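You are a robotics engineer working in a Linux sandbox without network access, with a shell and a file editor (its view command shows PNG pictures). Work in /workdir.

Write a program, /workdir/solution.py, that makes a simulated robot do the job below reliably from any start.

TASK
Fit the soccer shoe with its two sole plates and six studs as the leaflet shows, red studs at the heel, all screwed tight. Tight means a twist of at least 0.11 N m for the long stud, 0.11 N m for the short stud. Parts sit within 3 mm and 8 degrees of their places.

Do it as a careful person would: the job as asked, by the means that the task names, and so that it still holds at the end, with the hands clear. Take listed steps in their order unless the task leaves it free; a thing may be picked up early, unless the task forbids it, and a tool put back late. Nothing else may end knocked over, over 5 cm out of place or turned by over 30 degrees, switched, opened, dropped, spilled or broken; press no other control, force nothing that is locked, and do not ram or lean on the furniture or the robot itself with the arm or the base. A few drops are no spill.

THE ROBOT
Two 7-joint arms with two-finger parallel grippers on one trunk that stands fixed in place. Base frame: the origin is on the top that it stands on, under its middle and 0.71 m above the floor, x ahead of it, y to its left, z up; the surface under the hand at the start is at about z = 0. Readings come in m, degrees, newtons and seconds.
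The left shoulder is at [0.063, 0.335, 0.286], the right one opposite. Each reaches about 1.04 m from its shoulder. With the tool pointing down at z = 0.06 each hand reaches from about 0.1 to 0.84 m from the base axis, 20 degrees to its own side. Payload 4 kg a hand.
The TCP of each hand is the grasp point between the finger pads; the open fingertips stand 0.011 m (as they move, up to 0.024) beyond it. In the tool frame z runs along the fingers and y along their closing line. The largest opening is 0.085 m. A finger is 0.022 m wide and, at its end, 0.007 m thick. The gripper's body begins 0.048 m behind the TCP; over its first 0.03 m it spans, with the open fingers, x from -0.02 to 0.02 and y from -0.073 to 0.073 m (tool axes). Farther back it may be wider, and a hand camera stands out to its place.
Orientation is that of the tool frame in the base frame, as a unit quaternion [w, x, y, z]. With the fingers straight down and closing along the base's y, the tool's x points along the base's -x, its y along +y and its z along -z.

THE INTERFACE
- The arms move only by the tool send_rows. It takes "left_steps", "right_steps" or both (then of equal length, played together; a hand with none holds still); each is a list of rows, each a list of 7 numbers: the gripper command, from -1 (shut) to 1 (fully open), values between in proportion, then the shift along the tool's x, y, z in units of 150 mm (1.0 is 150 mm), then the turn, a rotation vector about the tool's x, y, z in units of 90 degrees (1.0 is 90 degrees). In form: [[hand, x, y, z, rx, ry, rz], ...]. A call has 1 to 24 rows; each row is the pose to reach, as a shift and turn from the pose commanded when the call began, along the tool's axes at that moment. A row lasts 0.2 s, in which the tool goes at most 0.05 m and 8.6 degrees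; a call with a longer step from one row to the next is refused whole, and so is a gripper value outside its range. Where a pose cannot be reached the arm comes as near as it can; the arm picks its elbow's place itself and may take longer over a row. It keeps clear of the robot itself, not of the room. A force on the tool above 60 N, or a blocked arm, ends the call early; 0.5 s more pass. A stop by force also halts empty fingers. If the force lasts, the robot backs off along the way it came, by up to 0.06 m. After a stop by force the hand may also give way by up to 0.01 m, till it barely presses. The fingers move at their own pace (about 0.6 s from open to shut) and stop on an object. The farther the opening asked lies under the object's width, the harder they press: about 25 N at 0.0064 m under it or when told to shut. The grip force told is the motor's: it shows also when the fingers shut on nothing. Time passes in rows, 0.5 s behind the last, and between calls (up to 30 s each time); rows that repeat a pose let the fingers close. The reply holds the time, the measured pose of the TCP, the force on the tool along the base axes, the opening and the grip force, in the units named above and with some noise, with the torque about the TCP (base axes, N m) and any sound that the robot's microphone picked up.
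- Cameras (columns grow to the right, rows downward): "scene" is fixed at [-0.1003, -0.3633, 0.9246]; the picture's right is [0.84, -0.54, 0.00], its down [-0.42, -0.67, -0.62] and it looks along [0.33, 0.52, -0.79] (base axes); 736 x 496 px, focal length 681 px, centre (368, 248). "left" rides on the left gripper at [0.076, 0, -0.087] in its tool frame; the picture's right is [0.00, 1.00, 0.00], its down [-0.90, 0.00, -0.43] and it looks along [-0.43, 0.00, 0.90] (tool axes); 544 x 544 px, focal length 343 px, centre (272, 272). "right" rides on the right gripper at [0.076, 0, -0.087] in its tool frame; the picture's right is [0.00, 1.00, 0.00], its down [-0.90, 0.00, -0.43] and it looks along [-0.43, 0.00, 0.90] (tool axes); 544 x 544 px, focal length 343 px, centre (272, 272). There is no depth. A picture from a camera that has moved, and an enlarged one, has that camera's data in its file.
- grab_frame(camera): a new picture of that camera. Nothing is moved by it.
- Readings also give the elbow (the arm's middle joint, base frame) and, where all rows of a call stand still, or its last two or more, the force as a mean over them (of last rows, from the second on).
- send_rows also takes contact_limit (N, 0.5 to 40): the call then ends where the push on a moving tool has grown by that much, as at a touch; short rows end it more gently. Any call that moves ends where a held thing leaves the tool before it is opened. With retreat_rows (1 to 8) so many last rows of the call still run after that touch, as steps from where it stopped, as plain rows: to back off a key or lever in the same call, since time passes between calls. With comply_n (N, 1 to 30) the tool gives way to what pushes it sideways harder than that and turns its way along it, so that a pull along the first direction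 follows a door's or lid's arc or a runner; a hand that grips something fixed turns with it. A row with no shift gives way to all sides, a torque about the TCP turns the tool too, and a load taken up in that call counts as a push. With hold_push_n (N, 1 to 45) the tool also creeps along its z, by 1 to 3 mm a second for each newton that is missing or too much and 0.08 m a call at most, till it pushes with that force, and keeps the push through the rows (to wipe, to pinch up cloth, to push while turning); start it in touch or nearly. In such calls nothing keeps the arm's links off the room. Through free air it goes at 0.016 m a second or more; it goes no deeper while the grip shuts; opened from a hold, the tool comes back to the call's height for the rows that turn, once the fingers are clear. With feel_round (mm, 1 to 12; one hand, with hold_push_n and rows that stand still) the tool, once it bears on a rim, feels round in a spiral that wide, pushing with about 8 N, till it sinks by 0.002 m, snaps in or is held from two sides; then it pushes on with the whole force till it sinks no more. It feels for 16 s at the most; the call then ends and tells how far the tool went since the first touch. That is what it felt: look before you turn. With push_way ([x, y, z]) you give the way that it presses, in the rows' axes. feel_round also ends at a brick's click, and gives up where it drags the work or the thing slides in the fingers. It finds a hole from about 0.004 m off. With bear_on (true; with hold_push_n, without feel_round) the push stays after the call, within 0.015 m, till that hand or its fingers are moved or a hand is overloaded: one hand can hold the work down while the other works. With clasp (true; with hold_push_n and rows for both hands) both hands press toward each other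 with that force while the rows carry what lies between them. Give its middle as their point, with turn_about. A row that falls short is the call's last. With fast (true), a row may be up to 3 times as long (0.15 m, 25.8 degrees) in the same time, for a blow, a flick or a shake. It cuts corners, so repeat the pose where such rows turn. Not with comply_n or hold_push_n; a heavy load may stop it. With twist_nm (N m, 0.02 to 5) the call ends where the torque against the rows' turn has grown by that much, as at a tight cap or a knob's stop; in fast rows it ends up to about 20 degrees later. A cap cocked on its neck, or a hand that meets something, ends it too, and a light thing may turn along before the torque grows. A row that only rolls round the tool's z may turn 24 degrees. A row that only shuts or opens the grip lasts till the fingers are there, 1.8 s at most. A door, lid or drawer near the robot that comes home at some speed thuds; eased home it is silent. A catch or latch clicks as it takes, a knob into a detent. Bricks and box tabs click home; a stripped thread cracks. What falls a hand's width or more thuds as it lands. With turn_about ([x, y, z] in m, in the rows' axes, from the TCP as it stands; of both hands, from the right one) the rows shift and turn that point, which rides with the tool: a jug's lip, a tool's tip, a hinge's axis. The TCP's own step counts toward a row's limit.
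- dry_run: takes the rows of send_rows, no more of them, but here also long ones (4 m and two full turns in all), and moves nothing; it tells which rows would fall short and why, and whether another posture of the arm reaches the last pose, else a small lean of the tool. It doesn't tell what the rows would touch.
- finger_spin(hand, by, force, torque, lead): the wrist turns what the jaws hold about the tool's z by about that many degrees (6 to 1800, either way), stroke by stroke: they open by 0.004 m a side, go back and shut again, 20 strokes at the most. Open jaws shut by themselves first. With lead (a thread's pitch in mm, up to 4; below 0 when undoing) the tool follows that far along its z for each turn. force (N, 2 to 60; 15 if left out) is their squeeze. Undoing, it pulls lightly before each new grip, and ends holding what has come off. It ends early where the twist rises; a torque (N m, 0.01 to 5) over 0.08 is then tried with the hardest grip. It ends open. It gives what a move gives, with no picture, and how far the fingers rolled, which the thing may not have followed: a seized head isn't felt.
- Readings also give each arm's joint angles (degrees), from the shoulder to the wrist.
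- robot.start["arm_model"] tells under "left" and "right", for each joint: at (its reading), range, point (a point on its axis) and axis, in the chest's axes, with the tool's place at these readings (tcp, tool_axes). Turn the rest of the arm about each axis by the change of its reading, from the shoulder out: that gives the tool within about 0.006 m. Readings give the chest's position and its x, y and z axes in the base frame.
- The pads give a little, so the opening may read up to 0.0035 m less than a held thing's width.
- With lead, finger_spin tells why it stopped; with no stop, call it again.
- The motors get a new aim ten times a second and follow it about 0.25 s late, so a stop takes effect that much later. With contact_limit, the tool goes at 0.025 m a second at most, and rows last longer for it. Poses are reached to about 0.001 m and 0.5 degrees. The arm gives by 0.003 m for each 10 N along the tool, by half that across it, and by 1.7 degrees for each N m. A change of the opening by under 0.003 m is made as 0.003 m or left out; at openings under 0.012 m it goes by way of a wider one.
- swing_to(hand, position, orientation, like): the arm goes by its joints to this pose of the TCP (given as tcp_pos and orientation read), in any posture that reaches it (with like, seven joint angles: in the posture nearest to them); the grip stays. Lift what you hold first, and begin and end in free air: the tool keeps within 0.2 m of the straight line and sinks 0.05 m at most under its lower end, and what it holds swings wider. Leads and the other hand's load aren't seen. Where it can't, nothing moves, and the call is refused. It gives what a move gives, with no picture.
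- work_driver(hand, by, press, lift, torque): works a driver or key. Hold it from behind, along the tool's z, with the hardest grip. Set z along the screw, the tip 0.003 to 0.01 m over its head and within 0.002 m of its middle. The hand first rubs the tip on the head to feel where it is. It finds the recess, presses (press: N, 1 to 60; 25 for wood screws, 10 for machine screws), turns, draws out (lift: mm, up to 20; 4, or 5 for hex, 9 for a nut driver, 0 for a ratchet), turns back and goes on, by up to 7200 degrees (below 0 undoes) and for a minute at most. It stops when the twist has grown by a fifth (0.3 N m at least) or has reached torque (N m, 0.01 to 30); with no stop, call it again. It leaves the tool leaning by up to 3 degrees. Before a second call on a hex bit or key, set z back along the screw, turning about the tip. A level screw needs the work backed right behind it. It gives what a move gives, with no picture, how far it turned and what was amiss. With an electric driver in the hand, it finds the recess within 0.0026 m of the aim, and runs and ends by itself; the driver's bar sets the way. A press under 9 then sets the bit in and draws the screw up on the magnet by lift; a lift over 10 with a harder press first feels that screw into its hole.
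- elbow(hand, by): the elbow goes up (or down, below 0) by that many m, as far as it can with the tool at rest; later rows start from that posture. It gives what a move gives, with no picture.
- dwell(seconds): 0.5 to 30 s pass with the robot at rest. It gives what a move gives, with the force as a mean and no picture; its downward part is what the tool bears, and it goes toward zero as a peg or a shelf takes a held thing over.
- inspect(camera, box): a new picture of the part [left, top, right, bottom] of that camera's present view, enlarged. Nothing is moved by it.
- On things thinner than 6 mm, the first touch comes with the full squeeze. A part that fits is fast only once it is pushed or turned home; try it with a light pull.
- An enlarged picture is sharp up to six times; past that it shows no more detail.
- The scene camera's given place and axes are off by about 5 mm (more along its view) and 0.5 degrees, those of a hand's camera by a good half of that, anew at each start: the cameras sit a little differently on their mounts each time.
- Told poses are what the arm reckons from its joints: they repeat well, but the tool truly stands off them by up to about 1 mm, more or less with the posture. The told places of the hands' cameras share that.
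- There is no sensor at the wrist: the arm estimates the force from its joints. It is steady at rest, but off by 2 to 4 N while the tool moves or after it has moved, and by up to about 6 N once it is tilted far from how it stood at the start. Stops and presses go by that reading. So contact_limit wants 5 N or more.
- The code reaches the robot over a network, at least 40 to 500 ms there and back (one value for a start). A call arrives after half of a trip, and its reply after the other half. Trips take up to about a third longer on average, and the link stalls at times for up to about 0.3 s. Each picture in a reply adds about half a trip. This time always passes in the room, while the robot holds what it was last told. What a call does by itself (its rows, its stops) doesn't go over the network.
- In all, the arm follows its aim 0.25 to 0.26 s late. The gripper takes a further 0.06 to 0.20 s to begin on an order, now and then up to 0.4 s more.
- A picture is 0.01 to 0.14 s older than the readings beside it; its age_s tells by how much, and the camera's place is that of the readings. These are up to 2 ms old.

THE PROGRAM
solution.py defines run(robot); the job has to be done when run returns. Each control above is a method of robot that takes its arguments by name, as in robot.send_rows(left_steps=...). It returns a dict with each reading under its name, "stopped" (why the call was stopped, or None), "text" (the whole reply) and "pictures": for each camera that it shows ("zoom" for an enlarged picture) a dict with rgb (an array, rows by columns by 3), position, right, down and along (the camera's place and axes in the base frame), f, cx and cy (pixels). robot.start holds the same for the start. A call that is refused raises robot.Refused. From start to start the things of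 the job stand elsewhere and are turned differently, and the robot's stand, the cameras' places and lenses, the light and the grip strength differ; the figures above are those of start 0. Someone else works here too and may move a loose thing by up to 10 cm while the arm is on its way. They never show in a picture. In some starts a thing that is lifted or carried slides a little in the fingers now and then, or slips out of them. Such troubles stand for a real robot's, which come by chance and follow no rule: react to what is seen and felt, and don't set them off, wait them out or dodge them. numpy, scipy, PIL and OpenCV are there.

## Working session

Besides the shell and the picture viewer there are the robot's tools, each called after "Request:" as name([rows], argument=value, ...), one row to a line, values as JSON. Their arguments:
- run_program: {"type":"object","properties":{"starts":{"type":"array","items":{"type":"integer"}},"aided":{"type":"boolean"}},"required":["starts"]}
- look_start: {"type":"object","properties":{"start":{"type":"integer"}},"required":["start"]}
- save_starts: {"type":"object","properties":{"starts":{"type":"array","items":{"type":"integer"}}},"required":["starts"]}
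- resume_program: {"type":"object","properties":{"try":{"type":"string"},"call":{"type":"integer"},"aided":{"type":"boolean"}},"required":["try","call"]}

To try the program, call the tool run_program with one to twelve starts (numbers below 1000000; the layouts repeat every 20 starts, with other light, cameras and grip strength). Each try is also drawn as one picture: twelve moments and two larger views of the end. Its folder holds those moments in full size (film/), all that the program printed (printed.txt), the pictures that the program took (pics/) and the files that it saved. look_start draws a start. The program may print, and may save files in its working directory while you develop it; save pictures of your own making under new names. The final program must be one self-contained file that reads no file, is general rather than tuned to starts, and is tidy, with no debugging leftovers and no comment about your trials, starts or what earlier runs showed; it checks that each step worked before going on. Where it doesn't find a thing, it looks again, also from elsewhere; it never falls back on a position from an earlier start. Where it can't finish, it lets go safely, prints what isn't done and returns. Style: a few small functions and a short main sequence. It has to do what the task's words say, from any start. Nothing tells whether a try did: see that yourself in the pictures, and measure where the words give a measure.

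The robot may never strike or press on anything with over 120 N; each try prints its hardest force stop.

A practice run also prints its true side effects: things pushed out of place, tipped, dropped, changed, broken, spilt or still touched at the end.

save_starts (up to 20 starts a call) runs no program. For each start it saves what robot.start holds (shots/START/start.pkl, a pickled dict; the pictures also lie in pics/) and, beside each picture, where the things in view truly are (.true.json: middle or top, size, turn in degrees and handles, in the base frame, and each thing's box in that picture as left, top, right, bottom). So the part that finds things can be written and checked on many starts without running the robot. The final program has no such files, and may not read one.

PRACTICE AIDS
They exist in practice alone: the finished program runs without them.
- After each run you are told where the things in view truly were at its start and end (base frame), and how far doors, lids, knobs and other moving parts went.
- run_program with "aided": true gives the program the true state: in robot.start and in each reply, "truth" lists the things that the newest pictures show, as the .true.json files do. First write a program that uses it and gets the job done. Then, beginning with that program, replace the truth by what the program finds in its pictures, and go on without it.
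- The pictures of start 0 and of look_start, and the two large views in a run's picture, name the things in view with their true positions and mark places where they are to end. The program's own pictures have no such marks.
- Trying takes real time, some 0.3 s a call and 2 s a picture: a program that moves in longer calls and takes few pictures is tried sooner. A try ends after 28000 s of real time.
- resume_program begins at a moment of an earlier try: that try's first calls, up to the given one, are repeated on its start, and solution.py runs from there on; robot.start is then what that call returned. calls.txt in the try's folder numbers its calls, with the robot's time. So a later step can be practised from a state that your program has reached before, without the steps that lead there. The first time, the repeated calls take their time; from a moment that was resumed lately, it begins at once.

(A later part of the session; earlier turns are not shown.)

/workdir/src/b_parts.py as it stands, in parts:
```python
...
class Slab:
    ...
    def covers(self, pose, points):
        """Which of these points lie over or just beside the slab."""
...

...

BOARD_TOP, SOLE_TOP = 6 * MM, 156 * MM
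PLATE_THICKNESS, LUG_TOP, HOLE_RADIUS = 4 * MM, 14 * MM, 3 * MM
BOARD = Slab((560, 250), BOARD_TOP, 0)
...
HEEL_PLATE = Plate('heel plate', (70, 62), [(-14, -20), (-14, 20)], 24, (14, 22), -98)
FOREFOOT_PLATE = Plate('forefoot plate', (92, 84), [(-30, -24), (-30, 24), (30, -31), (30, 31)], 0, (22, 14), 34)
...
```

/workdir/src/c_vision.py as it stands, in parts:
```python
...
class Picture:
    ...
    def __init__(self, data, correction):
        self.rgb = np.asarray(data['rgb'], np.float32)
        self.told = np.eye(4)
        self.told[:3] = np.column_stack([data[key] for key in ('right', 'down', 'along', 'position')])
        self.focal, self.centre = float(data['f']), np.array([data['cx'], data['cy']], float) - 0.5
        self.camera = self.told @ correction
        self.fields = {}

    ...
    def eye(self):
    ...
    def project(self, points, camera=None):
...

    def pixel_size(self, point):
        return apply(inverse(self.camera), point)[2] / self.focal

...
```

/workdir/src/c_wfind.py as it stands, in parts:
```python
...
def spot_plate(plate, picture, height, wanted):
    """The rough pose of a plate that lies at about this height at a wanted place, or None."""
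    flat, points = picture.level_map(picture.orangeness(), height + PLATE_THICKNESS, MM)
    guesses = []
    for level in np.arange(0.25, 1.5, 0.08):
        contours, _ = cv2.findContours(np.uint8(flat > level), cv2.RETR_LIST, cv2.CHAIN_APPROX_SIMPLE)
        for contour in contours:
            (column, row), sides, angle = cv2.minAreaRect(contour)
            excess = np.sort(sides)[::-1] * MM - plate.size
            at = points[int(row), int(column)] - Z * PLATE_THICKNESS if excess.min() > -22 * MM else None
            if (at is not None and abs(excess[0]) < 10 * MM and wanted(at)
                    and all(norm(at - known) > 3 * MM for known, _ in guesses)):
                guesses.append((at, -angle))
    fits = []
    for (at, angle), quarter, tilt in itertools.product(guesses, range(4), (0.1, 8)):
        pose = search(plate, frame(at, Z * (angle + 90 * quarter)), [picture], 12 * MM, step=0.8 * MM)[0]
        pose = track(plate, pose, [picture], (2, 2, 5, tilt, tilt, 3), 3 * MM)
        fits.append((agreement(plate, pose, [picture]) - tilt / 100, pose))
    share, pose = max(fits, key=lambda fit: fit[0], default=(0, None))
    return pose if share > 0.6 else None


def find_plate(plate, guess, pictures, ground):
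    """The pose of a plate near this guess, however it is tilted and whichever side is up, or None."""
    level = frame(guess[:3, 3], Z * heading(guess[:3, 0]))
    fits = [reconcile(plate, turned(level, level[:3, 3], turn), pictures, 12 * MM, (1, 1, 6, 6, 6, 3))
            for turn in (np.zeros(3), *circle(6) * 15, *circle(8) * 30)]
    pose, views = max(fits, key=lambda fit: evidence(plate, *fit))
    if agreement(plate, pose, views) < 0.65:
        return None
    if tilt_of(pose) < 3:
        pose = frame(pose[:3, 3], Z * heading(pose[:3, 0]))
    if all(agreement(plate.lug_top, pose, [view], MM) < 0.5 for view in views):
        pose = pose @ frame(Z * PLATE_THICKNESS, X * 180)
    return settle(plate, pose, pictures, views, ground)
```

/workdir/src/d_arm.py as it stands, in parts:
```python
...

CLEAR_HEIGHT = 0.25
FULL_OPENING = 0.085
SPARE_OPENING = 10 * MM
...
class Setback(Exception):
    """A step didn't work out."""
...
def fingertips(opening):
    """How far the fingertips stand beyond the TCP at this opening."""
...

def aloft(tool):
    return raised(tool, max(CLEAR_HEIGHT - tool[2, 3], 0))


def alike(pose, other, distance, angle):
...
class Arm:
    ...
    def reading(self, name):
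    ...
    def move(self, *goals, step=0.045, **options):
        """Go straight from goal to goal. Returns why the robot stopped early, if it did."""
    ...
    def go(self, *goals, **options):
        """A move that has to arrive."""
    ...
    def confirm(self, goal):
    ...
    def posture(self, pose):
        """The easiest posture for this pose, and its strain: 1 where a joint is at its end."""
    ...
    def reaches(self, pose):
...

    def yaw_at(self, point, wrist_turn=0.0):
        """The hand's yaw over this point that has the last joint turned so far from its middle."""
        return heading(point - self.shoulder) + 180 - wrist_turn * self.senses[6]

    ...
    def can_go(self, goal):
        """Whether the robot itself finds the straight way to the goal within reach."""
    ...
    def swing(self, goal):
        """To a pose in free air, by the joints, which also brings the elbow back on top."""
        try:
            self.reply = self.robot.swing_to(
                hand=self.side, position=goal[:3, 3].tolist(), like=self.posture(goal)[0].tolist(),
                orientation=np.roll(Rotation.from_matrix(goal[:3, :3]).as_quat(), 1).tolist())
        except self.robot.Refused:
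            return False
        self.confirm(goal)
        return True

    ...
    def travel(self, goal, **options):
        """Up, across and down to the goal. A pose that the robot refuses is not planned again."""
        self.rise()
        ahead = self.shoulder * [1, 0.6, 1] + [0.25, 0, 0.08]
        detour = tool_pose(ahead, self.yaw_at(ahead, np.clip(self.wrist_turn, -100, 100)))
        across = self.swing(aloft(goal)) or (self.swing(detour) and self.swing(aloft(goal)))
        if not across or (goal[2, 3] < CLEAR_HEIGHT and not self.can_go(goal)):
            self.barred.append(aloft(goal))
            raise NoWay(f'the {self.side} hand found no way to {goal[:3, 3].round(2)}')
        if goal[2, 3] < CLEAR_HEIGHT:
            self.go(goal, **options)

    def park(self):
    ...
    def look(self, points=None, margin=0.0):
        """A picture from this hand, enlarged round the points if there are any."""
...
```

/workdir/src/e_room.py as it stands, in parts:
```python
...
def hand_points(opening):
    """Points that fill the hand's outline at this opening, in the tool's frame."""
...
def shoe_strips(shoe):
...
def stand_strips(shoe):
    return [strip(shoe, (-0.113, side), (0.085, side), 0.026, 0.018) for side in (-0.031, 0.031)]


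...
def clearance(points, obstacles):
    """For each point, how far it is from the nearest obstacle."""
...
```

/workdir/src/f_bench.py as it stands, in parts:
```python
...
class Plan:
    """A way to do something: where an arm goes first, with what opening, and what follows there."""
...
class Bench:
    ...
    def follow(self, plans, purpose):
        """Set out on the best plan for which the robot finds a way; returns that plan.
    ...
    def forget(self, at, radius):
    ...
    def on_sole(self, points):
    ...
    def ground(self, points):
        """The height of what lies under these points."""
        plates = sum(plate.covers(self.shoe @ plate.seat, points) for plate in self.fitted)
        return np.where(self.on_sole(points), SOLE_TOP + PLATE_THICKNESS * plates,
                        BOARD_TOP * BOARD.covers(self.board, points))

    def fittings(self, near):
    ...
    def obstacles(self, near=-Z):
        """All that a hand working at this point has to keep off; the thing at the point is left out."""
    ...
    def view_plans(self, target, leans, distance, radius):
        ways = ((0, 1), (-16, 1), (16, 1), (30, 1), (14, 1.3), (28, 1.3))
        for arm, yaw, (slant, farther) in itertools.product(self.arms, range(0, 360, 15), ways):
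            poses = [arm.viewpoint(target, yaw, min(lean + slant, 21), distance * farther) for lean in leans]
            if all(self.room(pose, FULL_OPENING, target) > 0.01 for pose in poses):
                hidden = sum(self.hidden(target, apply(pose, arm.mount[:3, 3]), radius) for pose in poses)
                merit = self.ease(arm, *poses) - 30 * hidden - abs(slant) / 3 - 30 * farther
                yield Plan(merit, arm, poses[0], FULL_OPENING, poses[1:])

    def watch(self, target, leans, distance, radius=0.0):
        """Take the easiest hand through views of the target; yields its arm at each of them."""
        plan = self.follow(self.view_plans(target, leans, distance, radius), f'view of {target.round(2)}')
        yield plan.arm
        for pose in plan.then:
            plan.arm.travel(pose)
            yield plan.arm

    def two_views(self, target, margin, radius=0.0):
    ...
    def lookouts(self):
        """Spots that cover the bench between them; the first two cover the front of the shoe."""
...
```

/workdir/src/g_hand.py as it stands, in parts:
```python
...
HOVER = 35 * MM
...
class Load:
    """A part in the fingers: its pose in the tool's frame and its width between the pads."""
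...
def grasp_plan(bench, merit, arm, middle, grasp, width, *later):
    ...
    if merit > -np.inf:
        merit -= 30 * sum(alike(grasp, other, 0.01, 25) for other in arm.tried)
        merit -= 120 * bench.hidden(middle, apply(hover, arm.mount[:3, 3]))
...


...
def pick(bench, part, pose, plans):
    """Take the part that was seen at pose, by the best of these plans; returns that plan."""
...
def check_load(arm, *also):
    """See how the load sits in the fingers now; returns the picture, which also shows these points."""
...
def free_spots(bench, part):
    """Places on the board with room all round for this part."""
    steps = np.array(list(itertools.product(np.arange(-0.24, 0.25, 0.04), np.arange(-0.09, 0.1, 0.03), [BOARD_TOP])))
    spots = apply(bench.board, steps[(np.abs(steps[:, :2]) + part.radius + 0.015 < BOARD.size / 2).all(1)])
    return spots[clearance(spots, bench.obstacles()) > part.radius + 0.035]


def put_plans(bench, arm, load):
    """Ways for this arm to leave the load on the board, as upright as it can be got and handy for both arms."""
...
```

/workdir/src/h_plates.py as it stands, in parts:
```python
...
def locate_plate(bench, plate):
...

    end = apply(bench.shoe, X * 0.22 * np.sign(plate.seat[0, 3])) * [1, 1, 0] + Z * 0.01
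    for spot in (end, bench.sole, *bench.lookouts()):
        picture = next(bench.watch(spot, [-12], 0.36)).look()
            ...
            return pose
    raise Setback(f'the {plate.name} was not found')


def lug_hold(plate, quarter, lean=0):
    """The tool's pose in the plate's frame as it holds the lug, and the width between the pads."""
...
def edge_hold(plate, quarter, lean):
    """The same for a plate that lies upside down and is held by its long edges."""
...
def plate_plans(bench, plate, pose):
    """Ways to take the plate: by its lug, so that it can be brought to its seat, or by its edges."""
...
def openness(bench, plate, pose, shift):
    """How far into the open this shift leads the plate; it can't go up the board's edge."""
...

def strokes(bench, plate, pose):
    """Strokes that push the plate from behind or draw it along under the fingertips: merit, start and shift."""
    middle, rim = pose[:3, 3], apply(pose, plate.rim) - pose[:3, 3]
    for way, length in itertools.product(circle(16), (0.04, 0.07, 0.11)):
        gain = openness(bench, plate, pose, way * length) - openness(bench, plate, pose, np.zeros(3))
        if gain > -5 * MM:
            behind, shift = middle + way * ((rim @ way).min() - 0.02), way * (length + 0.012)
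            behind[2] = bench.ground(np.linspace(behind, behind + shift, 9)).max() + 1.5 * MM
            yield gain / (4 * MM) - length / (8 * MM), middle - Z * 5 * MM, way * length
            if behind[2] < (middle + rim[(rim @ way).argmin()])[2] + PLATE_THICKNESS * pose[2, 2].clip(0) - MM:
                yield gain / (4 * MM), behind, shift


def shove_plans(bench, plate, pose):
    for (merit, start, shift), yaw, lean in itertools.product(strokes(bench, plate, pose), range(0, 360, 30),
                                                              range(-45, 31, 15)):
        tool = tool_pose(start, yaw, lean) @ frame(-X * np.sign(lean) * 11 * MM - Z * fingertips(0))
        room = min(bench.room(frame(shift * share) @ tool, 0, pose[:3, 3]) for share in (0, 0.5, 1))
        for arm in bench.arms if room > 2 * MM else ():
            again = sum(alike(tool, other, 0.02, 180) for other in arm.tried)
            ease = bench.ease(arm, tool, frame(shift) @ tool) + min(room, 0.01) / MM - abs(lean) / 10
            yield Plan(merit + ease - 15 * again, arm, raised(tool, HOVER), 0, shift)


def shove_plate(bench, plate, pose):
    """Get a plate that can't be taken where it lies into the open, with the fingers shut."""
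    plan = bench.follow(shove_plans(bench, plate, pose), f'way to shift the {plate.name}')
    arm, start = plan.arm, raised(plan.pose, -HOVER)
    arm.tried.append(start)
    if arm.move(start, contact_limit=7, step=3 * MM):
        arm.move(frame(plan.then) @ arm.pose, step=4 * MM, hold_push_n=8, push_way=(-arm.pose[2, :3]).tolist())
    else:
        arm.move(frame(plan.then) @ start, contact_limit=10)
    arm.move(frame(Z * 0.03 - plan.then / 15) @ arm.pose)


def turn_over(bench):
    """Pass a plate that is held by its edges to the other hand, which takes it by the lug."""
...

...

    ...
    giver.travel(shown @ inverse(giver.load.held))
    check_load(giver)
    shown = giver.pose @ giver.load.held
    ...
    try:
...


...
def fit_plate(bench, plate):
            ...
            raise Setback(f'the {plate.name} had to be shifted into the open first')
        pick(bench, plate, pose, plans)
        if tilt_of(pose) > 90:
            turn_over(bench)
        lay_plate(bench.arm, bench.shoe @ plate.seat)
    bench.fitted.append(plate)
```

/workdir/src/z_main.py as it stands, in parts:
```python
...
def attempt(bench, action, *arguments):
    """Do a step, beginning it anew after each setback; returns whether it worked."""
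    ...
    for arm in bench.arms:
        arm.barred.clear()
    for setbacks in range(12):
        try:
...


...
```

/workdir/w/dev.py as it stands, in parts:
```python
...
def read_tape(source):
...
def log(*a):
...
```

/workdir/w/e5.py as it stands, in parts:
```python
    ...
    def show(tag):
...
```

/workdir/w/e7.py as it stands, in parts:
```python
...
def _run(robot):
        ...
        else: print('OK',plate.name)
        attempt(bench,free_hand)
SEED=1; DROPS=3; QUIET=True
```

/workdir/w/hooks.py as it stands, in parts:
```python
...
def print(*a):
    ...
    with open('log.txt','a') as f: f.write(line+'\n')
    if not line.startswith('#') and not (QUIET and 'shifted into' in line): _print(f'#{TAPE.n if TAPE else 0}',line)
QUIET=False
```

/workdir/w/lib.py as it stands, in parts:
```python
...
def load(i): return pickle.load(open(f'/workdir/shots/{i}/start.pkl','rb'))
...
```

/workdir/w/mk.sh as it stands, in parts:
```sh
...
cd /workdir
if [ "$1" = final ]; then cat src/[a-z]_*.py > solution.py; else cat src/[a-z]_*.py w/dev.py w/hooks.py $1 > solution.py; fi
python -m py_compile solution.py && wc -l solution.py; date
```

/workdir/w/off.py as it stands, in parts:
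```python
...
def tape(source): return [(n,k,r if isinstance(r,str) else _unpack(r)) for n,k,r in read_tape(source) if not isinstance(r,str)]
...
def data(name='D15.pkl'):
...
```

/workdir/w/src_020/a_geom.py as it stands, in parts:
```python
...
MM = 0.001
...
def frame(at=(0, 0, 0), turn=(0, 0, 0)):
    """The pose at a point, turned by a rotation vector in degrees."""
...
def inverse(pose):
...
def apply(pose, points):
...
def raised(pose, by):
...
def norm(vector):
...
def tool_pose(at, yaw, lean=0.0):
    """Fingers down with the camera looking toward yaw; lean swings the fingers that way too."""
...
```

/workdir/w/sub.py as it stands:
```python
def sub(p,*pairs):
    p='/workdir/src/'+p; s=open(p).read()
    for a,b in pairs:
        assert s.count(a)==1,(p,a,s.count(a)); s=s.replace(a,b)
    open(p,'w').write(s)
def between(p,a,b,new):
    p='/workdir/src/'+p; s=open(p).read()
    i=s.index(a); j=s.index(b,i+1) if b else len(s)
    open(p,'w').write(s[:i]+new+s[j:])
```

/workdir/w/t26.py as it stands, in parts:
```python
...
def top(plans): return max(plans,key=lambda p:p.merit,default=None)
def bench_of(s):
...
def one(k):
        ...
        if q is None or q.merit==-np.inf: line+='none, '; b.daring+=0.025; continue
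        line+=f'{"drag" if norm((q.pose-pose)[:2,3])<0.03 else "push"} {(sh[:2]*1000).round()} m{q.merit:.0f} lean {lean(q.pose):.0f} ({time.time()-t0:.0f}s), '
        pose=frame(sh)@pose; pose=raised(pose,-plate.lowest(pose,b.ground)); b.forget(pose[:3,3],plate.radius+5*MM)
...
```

View /workdir/w/a.png

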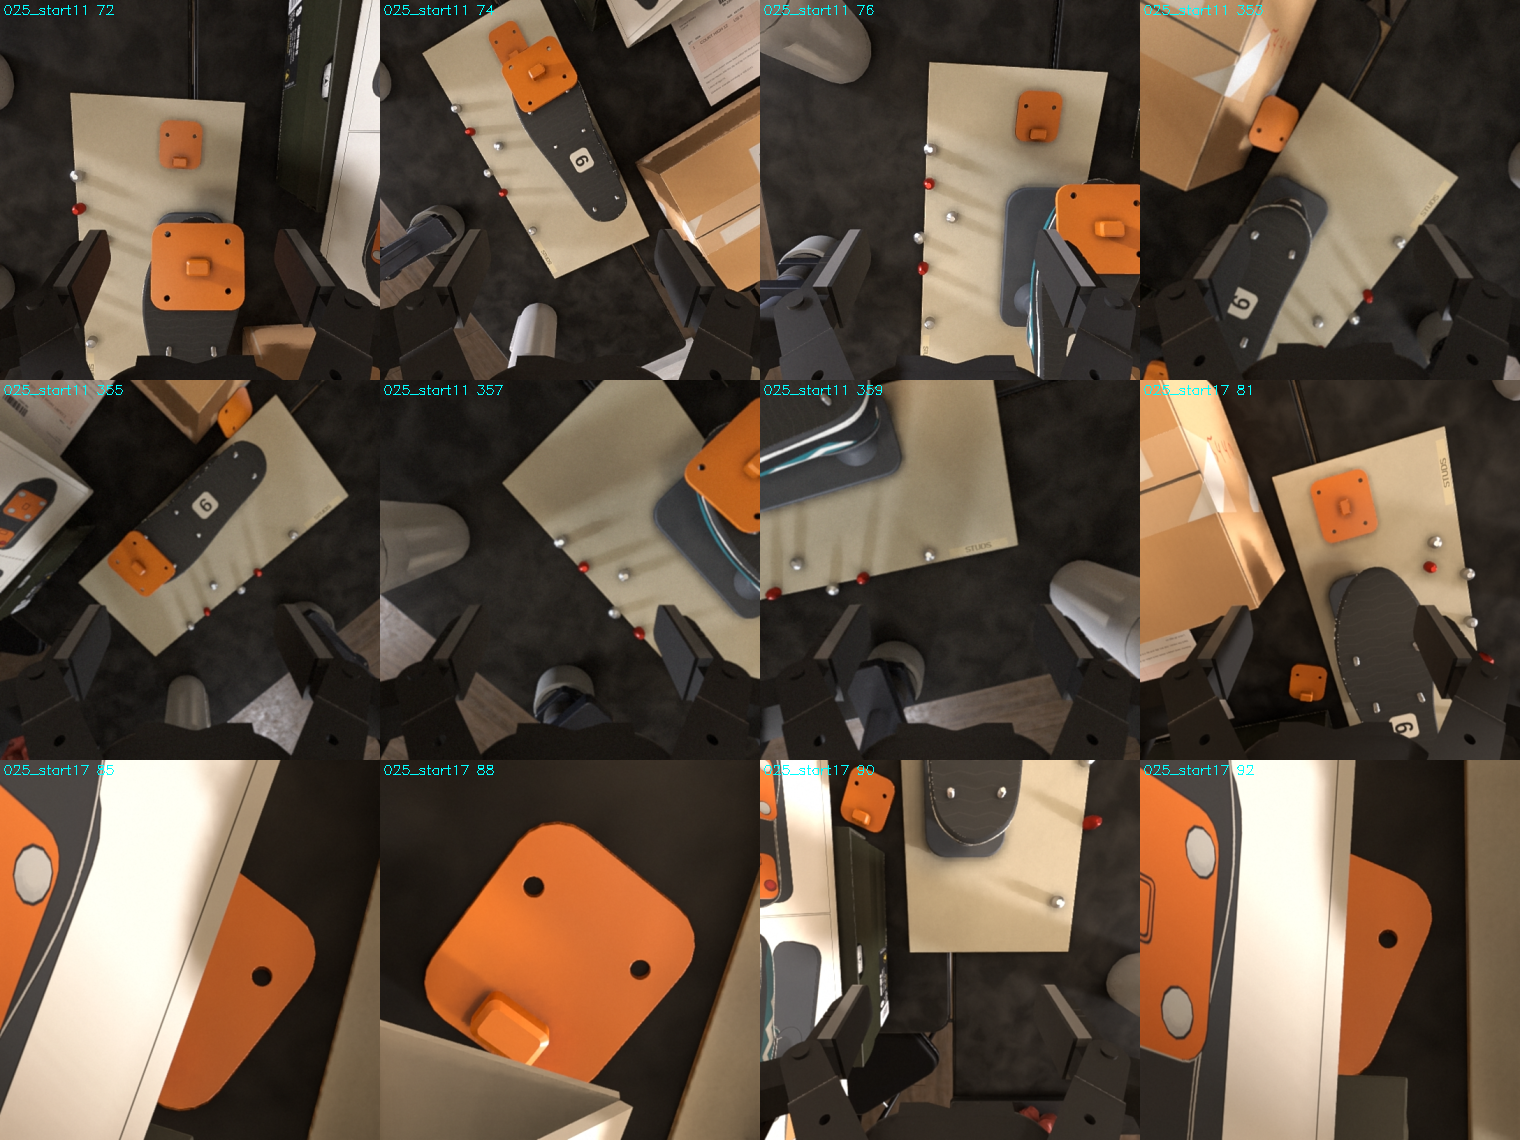

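```bash
cd /workdir/w; python - <<'E'
from off import *
T=tape('025_start8')
for i in [302,303,304,305,353,354,355,356,389,390,391,392,393,394]:
    n,k,r=T[i]
    if 'left_tcp_pos' in r: print(i,n,k.get('hand'),r['clock'],'L',r['left_tcp_pos'],r['left_joint angles'],r['left_elbow'],'R',r['right_tcp_pos'],r['right_joint angles'],r['stopped'], k.get('like') and np.round(k['like']))
print(T[0][2]['arm_model']['left']['range'])
for s,i in (('025_start15',131),('025_start15',132)):
    n,k,r=tape(s)[i]; print(n,r['left_tcp_pos'],r['left_joint angles'])
print([ (k['position'],np.round(k['like'])) for n,k,r in read_tape('025_start15') if isinstance(r,str)][3:5])
E
sed -n '/^393\|^ *393/p' /workdir/runs/025_start8/calls.txt | cut -c1-300
```

```text
302 send_rows None 760.6 L [0.3424, 0.0296, 0.3299] [-6.5, 33.7, -5.9, 138.1, -88.9, 87.6, -128.4] [0.291, 0.362, 0.636] R [0.3439, -0.0033, 0.3331] [4.6, 21.9, -1.0, 123.8, -77.8, 78.9, 113.5] None None
303 send_rows None 765.3 L [0.3424, 0.0296, 0.3299] [-6.5, 33.7, -5.9, 138.1, -88.9, 87.6, -128.4] [0.291, 0.362, 0.636] R [0.3594, -0.0984, 0.3596] [-7.0, 20.3, 4.3, 118.7, -65.5, 91.9, 110.9] None None
304 swing_to right 769.5 L [0.3424, 0.0296, 0.3299] [-6.5, 33.7, -5.9, 138.1, -88.9, 87.6, -128.4] [0.291, 0.362, 0.636] R [0.3185, -0.5355, 0.3304] [-32.9, 2.9, 6.2, 99.2, -0.4, 77.9, 101.6] None [-38.   3.   0.  99.   0.  78. 100.]
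305 swing_to left 783.4 L [0.3491, -0.1257, 0.2502] [56.5, 33.9, -1.8, 70.0, 1.1, 76.0, 49.8] [0.1938, 0.1369, 0.635] R [0.3187, -0.535, 0.3301] [-32.8, 3.0, 6.2, 99.2, -0.4, 77.8, 101.5] None [58. 34. -0. 69.  0. 76. 50.]
353 send_rows None 890.3 L [0.3431, 0.0024, 0.3334] [6.9, 21.3, 1.6, 124.2, -78.2, 79.3, 113.6] [0.2121, 0.3171, 0.6781] R [0.341, -0.0306, 0.3275] [-6.7, 34.7, -5.8, 138.8, -89.1, 88.0, -126.0] None None
354 send_rows None 895.0 L [0.3584, 0.0984, 0.3602] [-4.9, 19.7, 6.9, 119.1, -65.7, 92.4, 111.2] [0.201, 0.348, 0.682] R [0.341, -0.0306, 0.3275] [-6.7, 34.7, -5.8, 138.8, -89.1, 88.0, -126.0] None None
355 swing_to left 899.1 L [0.3218, 0.5357, 0.3302] [-32.6, 3.2, 6.3, 98.9, -0.5, 77.8, 101.4] [0.078, 0.3479, 0.706] R [0.341, -0.0306, 0.3275] [-6.7, 34.7, -5.8, 138.8, -89.1, 88.0, -126.0] None [-38.   3.   0.  99.   0.  78. 100.]
356 swing_to right 906.6 L [0.3221, 0.5352, 0.3299] [-32.6, 3.3, 6.3, 98.9, -0.5, 77.8, 101.3] [0.078, 0.3479, 0.706] R [0.3089, -0.2011, 0.3658] [23.1, -4.3, -3.5, 99.8, -0.4, 84.6, -98.2] None [  28.   -4.    0.  100.    0.   84. -100.]
389 send_rows None 991.7 L [0.337, 0.0298, 0.3268] [-7.3, 33.0, -6.8, 137.4, -87.1, 86.0, 20.8] [0.2859, 0.3639, 0.6391] R [0.3422, -0.005, 0.3298] [2.8, 32.4, -0.2, 136.8, -92.4, 89.0, -70.9] None None
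390 send_rows None 993.1 L [0.3369, 0.0297, 0.3267] [-7.2, 33.0, -6.8, 137.4, -87.1, 86.0, 20.8] [0.2859, 0.3639, 0.6391] R [0.3422, -0.005, 0.3298] [2.8, 32.4, -0.2, 136.8, -92.4, 89.0, -70.9] None None
391 send_rows None 997.8 L [0.3369, 0.0297, 0.3267] [-7.2, 33.0, -6.8, 137.4, -87.1, 86.0, 20.8] [0.2859, 0.3639, 0.6391] R [0.3422, -0.1052, 0.3303] [-11.8, 32.7, 6.6, 134.9, -73.3, 96.6, -71.2] None None
392 swing_to right 1002.4 L [0.3369, 0.0297, 0.3267] [-7.2, 33.0, -6.8, 137.4, -87.1, 86.0, 20.8] [0.2859, 0.3639, 0.6391] R [0.3188, -0.5356, 0.3305] [-33.2, 3.1, 5.9, 99.0, -0.4, 78.0, -69.7] None [-38.   3.   0.  99.   0.  78. -71.]
393 swing_to left 1008.3 L [0.3427, -0.1025, 0.2502] [55.0, 30.8, -2.9, 75.5, 1.6, 73.7, 27.9] [0.188, 0.157, 0.6469] R [0.319, -0.5351, 0.3304] [-33.2, 3.1, 5.8, 99.1, -0.4, 78.0, -69.8] None [57. 31. -0. 75.  0. 74. 28.]
394 send_rows None 1009.4 L [0.3427, -0.1023, 0.2501] [55.0, 30.8, -2.9, 75.5, 1.5, 73.7, 27.9] [0.1878, 0.1571, 0.6477] R [0.319, -0.5351, 0.3303] [-33.2, 3.1, 5.8, 99.1, -0.4, 78.0, -69.8] None None
[[-175.0, 175.0], [-126.0, 126.0], [-175.0, 175.0], [2.0, 145.0], [-175.0, 175.0], [-117.0, 117.0], [-175.0, 175.0]]
send_rows [0.3304, -0.2274, 0.0224] [80.3, 62.3, 4.1, 65.1, 30.3, 60.9, -114.9]
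send_rows [0.3302, -0.2269, 0.2495] [79.2, 47.8, 2.1, 51.6, 28.3, 85.6, -101.0]
[([0.2588605267208384, -0.22540382137057188, 0.25], array([  94.,   30.,   -0.,  110.,   90.,   49., -132.])), ([0.2870419431016109, 0.002391453946117442, 0.3299954986342742], array([  44.,   64.,   -0., -180.,   33., -150.,  -60.]))]
393 1008.3 s swing_to
```

```bash
cd /workdir/w; cat > t28.py <<'E'
from off import *
import glob
def fk(model,chest,q):
    M=np.eye(4)
    for a,p,ax,at in zip(q,model['point'],model['axis'],model['at']):
        M=M@frame(p,np.array(ax)*(a-at))@frame(-np.array(p))
    T=np.eye(4); T[:3,:3]=np.array(model['tool_axes']).T; T[:3,3]=model['tcp']
    return frame(chest)@M@T
out=[]
for s in [f.split('/')[-1] for f in glob.glob('../runs/020*')]+['025_start8']:
    T=[e for e in read_tape(s) if not isinstance(e[2],str)]; st=T[0][2]; last=st
    shoe=[t for t in st['truth'] if 'clamped' in t['name']][0]; sh=frame([*shoe['centre'][:2],SOLE_TOP],Z*shoe['yaw'])
    for i,(n,k,r) in enumerate(T):
        if n=='swing_to':
            h=k['hand']; a,b=np.array(last[h+'_joint angles']),np.array(r[h+'_joint angles'])
            P=[fk(st['arm_model'][h],st['chest position'],a+(b-a)*u) for u in np.linspace(0,1,15)]
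            w=r[h+'_gripper_width']; c=min(clearance(apply(p,hand_points(round(w,2))),shoe_strips(sh)).min() for p in P)
            out.append((round(c*1000),s,i,round(min(p[2,3] for p in P),3),round(r['clock']-last['clock'],1),np.abs(b-a).max().round(),np.abs(b-a)[:6].max().round(),w))
        if 'left_tcp_pos' in r: last=r
out.sort()
for o in out[:10]+[o for o in out if o[1]=='025_start8' and o[2] in(305,393)]: print(o)
t=np.array([(o[4],o[5]) for o in out]); print(len(out)); 
for lo in range(0,300,30):
    m=(t[:,1]>=lo)&(t[:,1]<lo+30); print(lo,m.sum(),np.percentile(t[m,0],[5,50,95,100]) if m.any() else '')
E
python t28.py
```

```text
(-8, '025_start8', 382, np.float64(0.2), 6.1, np.float64(80.0), np.float64(79.0), 0.0842)
(-3, '025_start8', 305, np.float64(0.204), 13.9, np.float64(178.0), np.float64(90.0), 0.0221)
(-1, '025_start8', 393, np.float64(0.205), 5.9, np.float64(89.0), np.float64(89.0), 0.0224)
(10, '020_start1', 170, np.float64(0.209), 5.0, np.float64(88.0), np.float64(88.0), 0.0164)
(15, '025_start8', 345, np.float64(0.224), 6.3, np.float64(100.0), np.float64(100.0), 0.0842)
(22, '020_start16', 261, np.float64(0.217), 4.1, np.float64(70.0), np.float64(70.0), 0.0852)
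(23, '020_start4', 59, np.float64(0.227), 6.1, np.float64(100.0), np.float64(100.0), 0.0221)
(25, '020_start7', 302, np.float64(0.214), 4.9, np.float64(82.0), np.float64(82.0), 0.0853)
(27, '020_start16', 170, np.float64(0.214), 5.2, np.float64(87.0), np.float64(87.0), 0.0852)
(29, '020_start14', 177, np.float64(0.205), 4.7, np.float64(83.0), np.float64(83.0), 0.0853)
(-3, '025_start8', 305, np.float64(0.204), 13.9, np.float64(178.0), np.float64(90.0), 0.0221)
(-1, '025_start8', 393, np.float64(0.205), 5.9, np.float64(89.0), np.float64(89.0), 0.0224)
982
0 110 [1.2 2.2 3.2 3.3]
30 303 [2.7  3.5  6.69 8.8 ]
60 268 [ 4.   5.   7.5 10.7]
90 209 [ 5.2   6.1  10.46 11.2 ]
120 32 [ 6.855  7.6   10.74  11.4  ]
150 31 [ 7.65  9.5  10.2  13.9 ]
180 18 [10.   10.6  11.93 13.8 ]
210 5 [11.64 12.4  12.86 12.9 ]
240 3 [13.12 13.3  13.57 13.6 ]
270 3 [14.82 15.   15.72 15.8 ]
```

```bash
cd /workdir/w; cat > m1.py <<'E'
from sub import *
sub('d_arm.py',
("""def aloft(tool):
    return raised(tool, max(CLEAR_HEIGHT - tool[2, 3], 0))
""","""def aloft(tool, height=CLEAR_HEIGHT):
    return raised(tool, max(height - tool[2, 3], 0))
"""),
("CLEAR_HEIGHT = 0.25\n","CLEAR_HEIGHT, SWING_HEIGHT = 0.25, 0.295\n"),
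('''        """To a pose in free air, by the joints, which also brings the elbow back on top."""
        try:
''','''        """To a pose in free air, by the joints. A wide swing sags on its way, so it is made higher up."""
        if np.abs(self.posture(goal)[0] - self.reading('joint angles'))[:6].max() > 50:
            if self.pose[2, 3] < SWING_HEIGHT - 0.01 and self.reaches(aloft(self.pose, SWING_HEIGHT)):
                self.move(aloft(self.pose, SWING_HEIGHT))
                self.confirm(self.pose)
            if self.reaches(aloft(goal, SWING_HEIGHT)):
                goal = aloft(goal, SWING_HEIGHT)
        try:
'''),
("""        if not across or (goal[2, 3] < CLEAR_HEIGHT and not self.can_go(goal)):
""","""        above = (self.pose - goal)[2, 3] > 3 * MM
        if not across or (above and not self.can_go(goal)):
"""),
("""        if goal[2, 3] < CLEAR_HEIGHT:
            self.go(goal, **options)
""","""        if above:
            self.go(goal, **options)
"""),
("""    def yaw_at(self, point""","""    def repeats(self, pose, distance, angle):
        \"\"\"How often the hand has tried much the same pose in this step.\"\"\"
        return sum(alike(pose, other, distance, angle) for other in self.tried)

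    def yaw_at(self, point"""))
sub('f_bench.py',
("""                merit = self.ease(arm, *poses) - 30 * hidden - abs(slant) / 3 - 30 * farther
                yield Plan(merit, arm, poses[0], FULL_OPENING, poses[1:])
""","""                merit = self.ease(arm, *poses) - 30 * hidden - abs(slant) / 3 - 30 * farther
                yield Plan(merit - 8 * arm.repeats(poses[0], 0.15, 40), arm, poses[0], FULL_OPENING, poses[1:])
"""),
("""        yield plan.arm
        for pose in plan.then:""","""        plan.arm.tried.append(plan.pose)
        yield plan.arm
        for pose in plan.then:"""))
sub('g_hand.py',
("30 * sum(alike(grasp, other, 0.01, 25) for other in arm.tried)","30 * arm.repeats(grasp, 0.01, 25)"),
("""    \"\"\"Places on the board with room all round for this part.\"\"\"
    steps = np.array(list(itertools.product(np.arange(-0.24, 0.25, 0.04), np.arange(-0.09, 0.1, 0.03), [BOARD_TOP])))
    spots = apply(bench.board, steps[(np.abs(steps[:, :2]) + part.radius + 0.015 < BOARD.size / 2).all(1)])
    return spots[clearance(spots, bench.obstacles()) > part.radius + 0.035]
""","""    \"\"\"Places on the board with room all round for this part, or else with the most room.\"\"\"
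    half = BOARD.size / 2 - part.radius / 2 - 0.025
    steps = itertools.product(np.linspace(-half[0], half[0], 13), np.linspace(-half[1], half[1], 7), [BOARD_TOP])
    spots = apply(bench.board, list(steps))
    room = clearance(spots, bench.obstacles())
    return spots[room > min(part.radius + 0.035, np.sort(room)[-9])]
"""))
sub('z_main.py',("        arm.barred.clear()\n","        arm.barred, arm.tried = [], []\n"))
sub('c_vision.py',("""    def pixel_size(self, point):""","""    def blot(self, points):
        \"\"\"Paint what lies between these points grey.\"\"\"
        cv2.fillConvexPoly(self.rgb, cv2.convexHull(np.int32(self.project(points))), (60, 60, 60))

    def pixel_size(self, point):"""),
("self.rgb = np.asarray(data['rgb'], np.float32)","self.rgb = np.array(data['rgb'], np.float32, order='C')"))
sub('c_wfind.py',
('''    """The rough pose of a plate that lies at about this height at a wanted place, or None."""''','''    """How well a plate at about this height and at a wanted place fits the picture, and its rough pose."""'''),
("""    share, pose = max(fits, key=lambda fit: fit[0], default=(0, None))
    return pose if share > 0.6 else None
""","""    return max(fits, key=lambda fit: fit[0], default=(0, None))
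"""),
("*circle(6) * 15, *circle(8) * 30)]","*circle(6) * 15, *circle(8) * 30, *circle(8) * 48)]"))
between('h_plates.py',"    for spot in (end, bench.sole","    raise Setback(f'the {plate.name} was not found')","""    for least, spot in itertools.product((0.6, 0.3), (end, bench.sole, *bench.lookouts())):
        picture = next(bench.watch(spot, [-12], 0.36)).look()
        for other in bench.fitted:
            picture.blot(apply(bench.shoe @ other.seat, other.rim * 1.05))
        share, pose = spot_plate(plate, picture, spot[2] - 4 * MM, wanted)
        if share > least:
            pictures = bench.two_views(apply(pose, Z * 8 * MM), plate.radius + 0.015, 0.03)
            pose = find_plate(plate, pose, pictures, bench.ground)
            if pose is not None:
                bench.forget(pose[:3, 3], plate.radius + 5 * MM)
                return pose
""")
between('h_plates.py',"def strokes(","def shove_plate(",'''def strokes(bench, plate, pose):
    """Strokes that push the plate from behind or draw it along under the fingertips: merit, start and shifts."""
    middle, rim = pose[:3, 3], apply(pose, plate.rim) - pose[:3, 3]
    now, slope = openness(bench, plate, pose, np.zeros(3)), pose[:3, 2] * np.sign(pose[2, 2])

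    def gain(shift):
        return (openness(bench, plate, pose, shift) - now) / (4 * MM)

    draws = [(gain(way * length) - length / (8 * MM) - 20 * way @ slope, way * length)
             for way in circle(16) for length in (0.04, 0.07)]
    for offset in (np.zeros(3), *circle(8) * 0.02):
        yield -norm(offset) / (4 * MM), apply(pose, offset) - Z * 7 * MM, draws
    for way in circle(16):
        last = rim[(rim @ way).argmin()]
        behind = middle + way * (last @ way - 0.02)
        behind[2] = bench.ground(np.linspace(behind, behind + way * 0.06, 9)).max() + 1.5 * MM
        if behind[2] < (middle + last)[2] + PLATE_THICKNESS * pose[2, 2].clip(0) - MM:
            yield 0, behind, [(gain(way * length), way * (length + 0.012)) for length in (0.04, 0.07, 0.11)]


def shove_plans(bench, plate, pose):
    def room(tool):
        return min(bench.room(tool, 0, pose[:3, 3]), 0.01)

    for (merit, start, shifts), yaw, lean in itertools.product(strokes(bench, plate, pose), range(0, 360, 30),
                                                               range(-45, 46, 15)):
        tool = tool_pose(start, yaw, lean) @ frame(-X * np.sign(lean) * 11 * MM - Z * fingertips(0))
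        for gain, shift in sorted(shifts, key=lambda shift: -shift[0])[:12] if room(tool) > 2 * MM else ():
            least = min(room(frame(shift * share) @ tool) for share in (0, 0.5, 1))
            for arm in bench.arms if least > 2 * MM else ():
                ease = bench.ease(arm, tool, frame(shift) @ tool) + least / MM - abs(lean) / 10
                yield Plan(merit + gain + ease - 12 * arm.repeats(tool, 0.025, 180), arm, raised(tool, HOVER), 0, shift)
            if least > 2 * MM:
                break


''')
between('h_plates.py',"def turn_over(","    check_load(giver)",'''def draw_clear(bench):
    """Lift the held plate a little and draw it out from under the shoe."""
    arm, lifted = bench.arm, raised(bench.arm.pose, 0.02)
    rim = apply(lifted @ arm.load.held, arm.load.part.rim)
    for length, way in itertools.product(np.arange(0, 0.1, 0.01), circle(16)):
        tool = frame(way * length) @ lifted
        if (clearance(rim + way * length, shoe_strips(bench.shoe)).min() > 5 * MM
                and bench.room(tool, arm.load.width, rim.mean(0)) > 0):
            return arm.move(lifted, tool, contact_limit=10) if length else None


def meeting_plans(bench, taker):
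    """Poses in which the working hand shows the lug of its plate to the other hand, and that one's hold."""
    giver, plate = bench.arm, bench.arm.load.part
    for x, z, turn, quarter in itertools.product((0.34, 0.39), (0.34, 0.42), range(0, 360, 30), (1, 3)):
        shown = frame((x, 0, z), X * 90 * np.sign(giver.shoulder[1])) @ frame(turn=Z * turn)
        (hold, width), tool = lug_hold(plate, quarter), shown @ inverse(giver.load.held)
        ease = bench.ease(taker, shown @ hold, bench.shoe @ plate.seat @ hold, shown @ hold @ frame(-Z * 0.1))
        if min(bench.room(tool, FULL_OPENING), bench.room(shown @ hold, width)) > 0.02:
            yield Plan(bench.ease(giver, tool) + ease - 20 * z, giver, tool, 0, (hold, width))


def turn_over(bench):
    """Pass a plate that is held by its edges to the other hand, which takes it by the lug."""
    giver, taker = sorted(bench.arms, key=lambda arm: arm is not bench.arm)
    plate, back = giver.load.part, frame(-Z * 0.1)
    hold, width = bench.follow(meeting_plans(bench, taker), 'place to change hands').then
''')
sub('h_plates.py',("""        pick(bench, plate, pose, plans)
""","""        pick(bench, plate, pose, plans)
        if not bench.on_sole(pose[:3, 3]):
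            draw_clear(bench)
"""))
E
python m1.py; sed -i 's/drag" if norm((q.pose-pose)\[:2,3\])<0.03/drag" if norm((apply(q.pose,Z*0.024)-pose[:3,3])[:2])<0.036/' t26.py; time python t26.py 0 24; grep -n "^def shove_plate" -A 13 ../src/h_plates.py
```

```text
0 f DOWN [ 59. 177.] view -31 drag [-27.  65.] m2 lean 45 (2s), grip 9 lean 0
1 h DOWN [-115.   28.] view -33 drag [-37. -15.] m4 lean 0 (5s), grip -1 lean -11
2 f up [-116.    9.] view -31 grip 9 lean 6
3 f up [-107.  -12.] view -30 grip 3 lean 12
4 f DOWN [-93. -39.] view -32 drag [-28. -28.] m9 lean 30 (3s), push [20. 48.] m6 lean 0 (5s), drag [-28.  28.] m8 lean 15 (4s), grip 3 lean 0
5 f DOWN [-87.  99.] view -41 grip -3 lean 12
6 h DOWN [ 73. 183.] view -31 drag [-49.  49.] m9 lean 15 (2s), grip 5 lean 7
7 f DOWN [ -96. -110.] view -32 push [  -0. -122.] m22 lean 30 (4s), grip 13 lean 0
8 f up [ -92. -145.] view -30 grip 6 lean 6
9 h DOWN [-106.   -8.] view -31 grip 7 lean 13
10 f DOWN [-181.  184.] view -41 push [ -0. -52.] m12 lean 45 (4s), push [-113.  -47.] m8 lean 30 (6s), grip 8 lean 6
11 h up [-207.  251.] view -39 grip -2 lean 36
12 f up [  62. -174.] view -31 grip -16 lean 42
13 f DOWN [ 32. 174.] view -36 drag [-27.  65.] m20 lean 30 (3s), grip 6 lean -12
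14 h DOWN [-229.   82.] view -32 grip -1 lean 31
15 f DOWN [-221.   69.] view -33 push [-47. 113.] m25 lean 15 (5s), grip 6 lean -18
16 f DOWN [  15. -177.] view -33 drag [ -0. -70.] m19 lean 0 (3s), grip 14 lean 0
17 f DOWN [-238.   38.] view -32 grip 7 lean 12
18 f up [-210. -104.] view -33 grip 7 lean 6
19 f up [-106.  -51.] view -31 grip 6 lean 18
0 f up [-102.   78.] view -33 grip 3 lean 6
1 h DOWN [-181.  198.] view -41 push [-20. -48.] m3 lean 45 (4s), grip 5 lean 29
2 f up [-233.  -13.] view -31 grip 4 lean -12
3 h DOWN [-95. -47.] view -31 grip -2 lean -23
98:def shove_plate(bench, plate, pose):
99-    """Get a plate that can't be taken where it lies into the open, with the fingers shut."""
100-    plan = bench.follow(shove_plans(bench, plate, pose), f'way to shift the {plate.name}')
101-    arm, start = plan.arm, raised(plan.pose, -HOVER)
102-    arm.tried.append(start)
103-    if arm.move(start, contact_limit=7, step=3 * MM):
104-        arm.move(frame(plan.then) @ arm.pose, step=4 * MM, hold_push_n=8, push_way=(-arm.pose[2, :3]).tolist())
105-    else:
106-        arm.move(frame(plan.then) @ start, contact_limit=10)
107-    arm.move(frame(Z * 0.03 - plan.then / 15) @ arm.pose)
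108-
109-
110-def draw_clear(bench):
111-    """Lift the held plate a little and draw it out from under the shoe."""
real	0m36.845s
user	1m8.424s
sys	0m0.194s
```

```bash
cd /workdir/w; cat > m1.py <<'E'
from sub import *
sub('f_bench.py',
("""        return np.where(self.on_sole(points), SOLE_TOP + PLATE_THICKNESS * plates,
                        BOARD_TOP * BOARD.covers(self.board, points))
""","""        stand = clearance(points * [1, 1, 0], stand_strips(self.shoe)) < 0
        return np.select([self.on_sole(points), stand, BOARD.covers(self.board, points)],
                         [SOLE_TOP + PLATE_THICKNESS * plates, STAND_TOP, BOARD_TOP])
"""))
sub('e_room.py',("0.026, 0.018) for side","0.026, STAND_TOP) for side"))
sub('b_parts.py',("BOARD_TOP, SOLE_TOP = 6 * MM, 156 * MM","BOARD_TOP, STAND_TOP, SOLE_TOP = 6 * MM, 18 * MM, 156 * MM"))
sub('h_plates.py',
("apply(pose, offset) - Z * 7 * MM, draws","apply(pose, offset + Z * PLATE_THICKNESS * (pose[2, 2] > 0)), draws"),
("""    if arm.move(start, contact_limit=7, step=3 * MM):
""","""    dip = 12 * MM * plate.covers(pose, apply(start, Z * fingertips(0)))
    if arm.move(raised(start, -dip), contact_limit=7, step=3 * MM):
"""))
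E
python m1.py; cat > t29.py <<'E'
from t26 import *
def case(s,plate,pose):
    b=bench_of(s); t0=time.time(); p=top(plate_plans(b,plate,pose)); q=top(shove_plans(b,plate,pose))
    print(p and round(p.merit), q and (round(q.merit),(q.then*1000).round(),round(lean(q.pose)),((apply(q.pose,Z*0.024)-pose[:3,3])*1000).round()),round(time.time()-t0))
    return b
L=pickle.load(open('../runs/025_start8/log.pkl','rb')); e=[e for e in L if e['call']==96][0]
b=bench_of(8); pose=e['fit'][1]; pose=frame(np.array([.3146,.1467,.0166])-pose[:3,3])@pose
case(8,HEEL_PLATE,pose)
case(8,HEEL_PLATE,frame([.296,.135,.021],Y*-20)@frame(turn=X*180))
case(8,HEEL_PLATE,frame([.285,.0,.015],Y*-12))
case(8,HEEL_PLATE,frame([.395,.0,.015],Y*12))
case(8,FOREFOOT_PLATE,frame([.342,-.14,.016],X*10))
for s in (0,15,8):
  b=bench_of(s)
  for arm in b.arms:
    for plate in (HEEL_PLATE,FOREFOOT_PLATE):
        o=[]
        for q,l in itertools.product((0,2),(-30,0,30)):
            hold,w=edge_hold(plate,q,l); arm.load=Load(plate,inverse(hold),w); b.arm=arm
            p=top(meeting_plans(b,[a for a in b.arms if a is not arm][0])); o.append(p and round(max(p.merit,-999)))
        r=top(put_plans(b,arm,arm.load))
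        print(s,arm.side,plate.name,o,r and round(r.merit))
E
python t29.py
```

```text
None (11, array([-27.,  65.,   0.]), 45, array([-15.,  10.,  42.])) 2
None (15, array([ 0., 70.,  0.]), 30, array([-4., 14., 36.])) 2
None (6, array([-40.,   0.,   0.]), 45, array([-14.,   4.,  43.])) 1
None None 1
None None 2
0 left heel plate [-15, -16, -14, -16, -15, -14] -19
0 left forefoot plate [-15, -15, -13, -15, -15, -14] -21
0 right heel plate [-15, -16, -16, -17, -15, -14] -19
0 right forefoot plate [-15, -16, -15, -16, -15, -13] -19
15 left heel plate [-18, -20, -18, -20, -18, -16] -18
15 left forefoot plate [-17, -19, -17, -19, -18, -17] -18
15 right heel plate [-17, -19, -18, -18, -18, -16] -19
15 right forefoot plate [-18, -18, -17, -17, -19, -17] -20
8 left heel plate [-16, -15, -14, -15, -16, -14] -16
8 left forefoot plate [-16, -14, -13, -15, -16, -15] -17
8 right heel plate [-15, -16, -15, -16, -15, -14] -16
8 right forefoot plate [-15, -15, -14, -15, -15, -13] -17
```

```bash
cd /workdir/w; python - <<'E'
from sub import *
sub('h_plates.py',("(np.zeros(3), *circle(8) * 0.02):","(np.zeros(3), *circle(8) * 0.35 * plate.radius, *circle(8, 0.5) * 0.64 * plate.radius):"))
s=open('hooks.py').read()
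s=s.replace("not (QUIET and 'shifted into' in line)","not (QUIET and 'Setback' in line)")
open('hooks.py','w').write(s)
s=open('e7.py').read()
s=s.replace("SEED=1","SEED=2").replace("        attempt(bench,free_hand)\n","        if not attempt(bench,free_hand): return\n")
open('e7.py','w').write(s)
E
python t29.py | head -5; cat > show.sh <<'E'
#!/bin/bash
# show.sh run pattern : short story of a run
grep -E "${2:-Setback|LOCATED .* plate|DROP|FAILED|plan way}" /workdir/runs/$1/log.txt | sed -E "s/\('(heel|forefoot) plate', //; s/Setback: /! /; s/ +/ /g; s/ plate//" | uniq -c -f1 | sed -E 's/^ +1 //; s/^ +//' | cut -c1-${3:-110}
E
chmod +x show.sh; ./mk.sh w/e7.py
```

```text
None (10, array([-27.,  65.,   0.]), 45, array([-9., 19., 39.])) 3
None (14, array([ 0., 70.,  0.]), 30, array([ 0., 24., 37.])) 2
None (7, array([-40.,   0.,   0.]), 45, array([-18.,  -6.,  42.])) 2
None None 1
None (13, array([ -0., -70.,   0.]), 30, array([ -6., -29.,  39.])) 2
1755 solution.py
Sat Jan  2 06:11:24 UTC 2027
```

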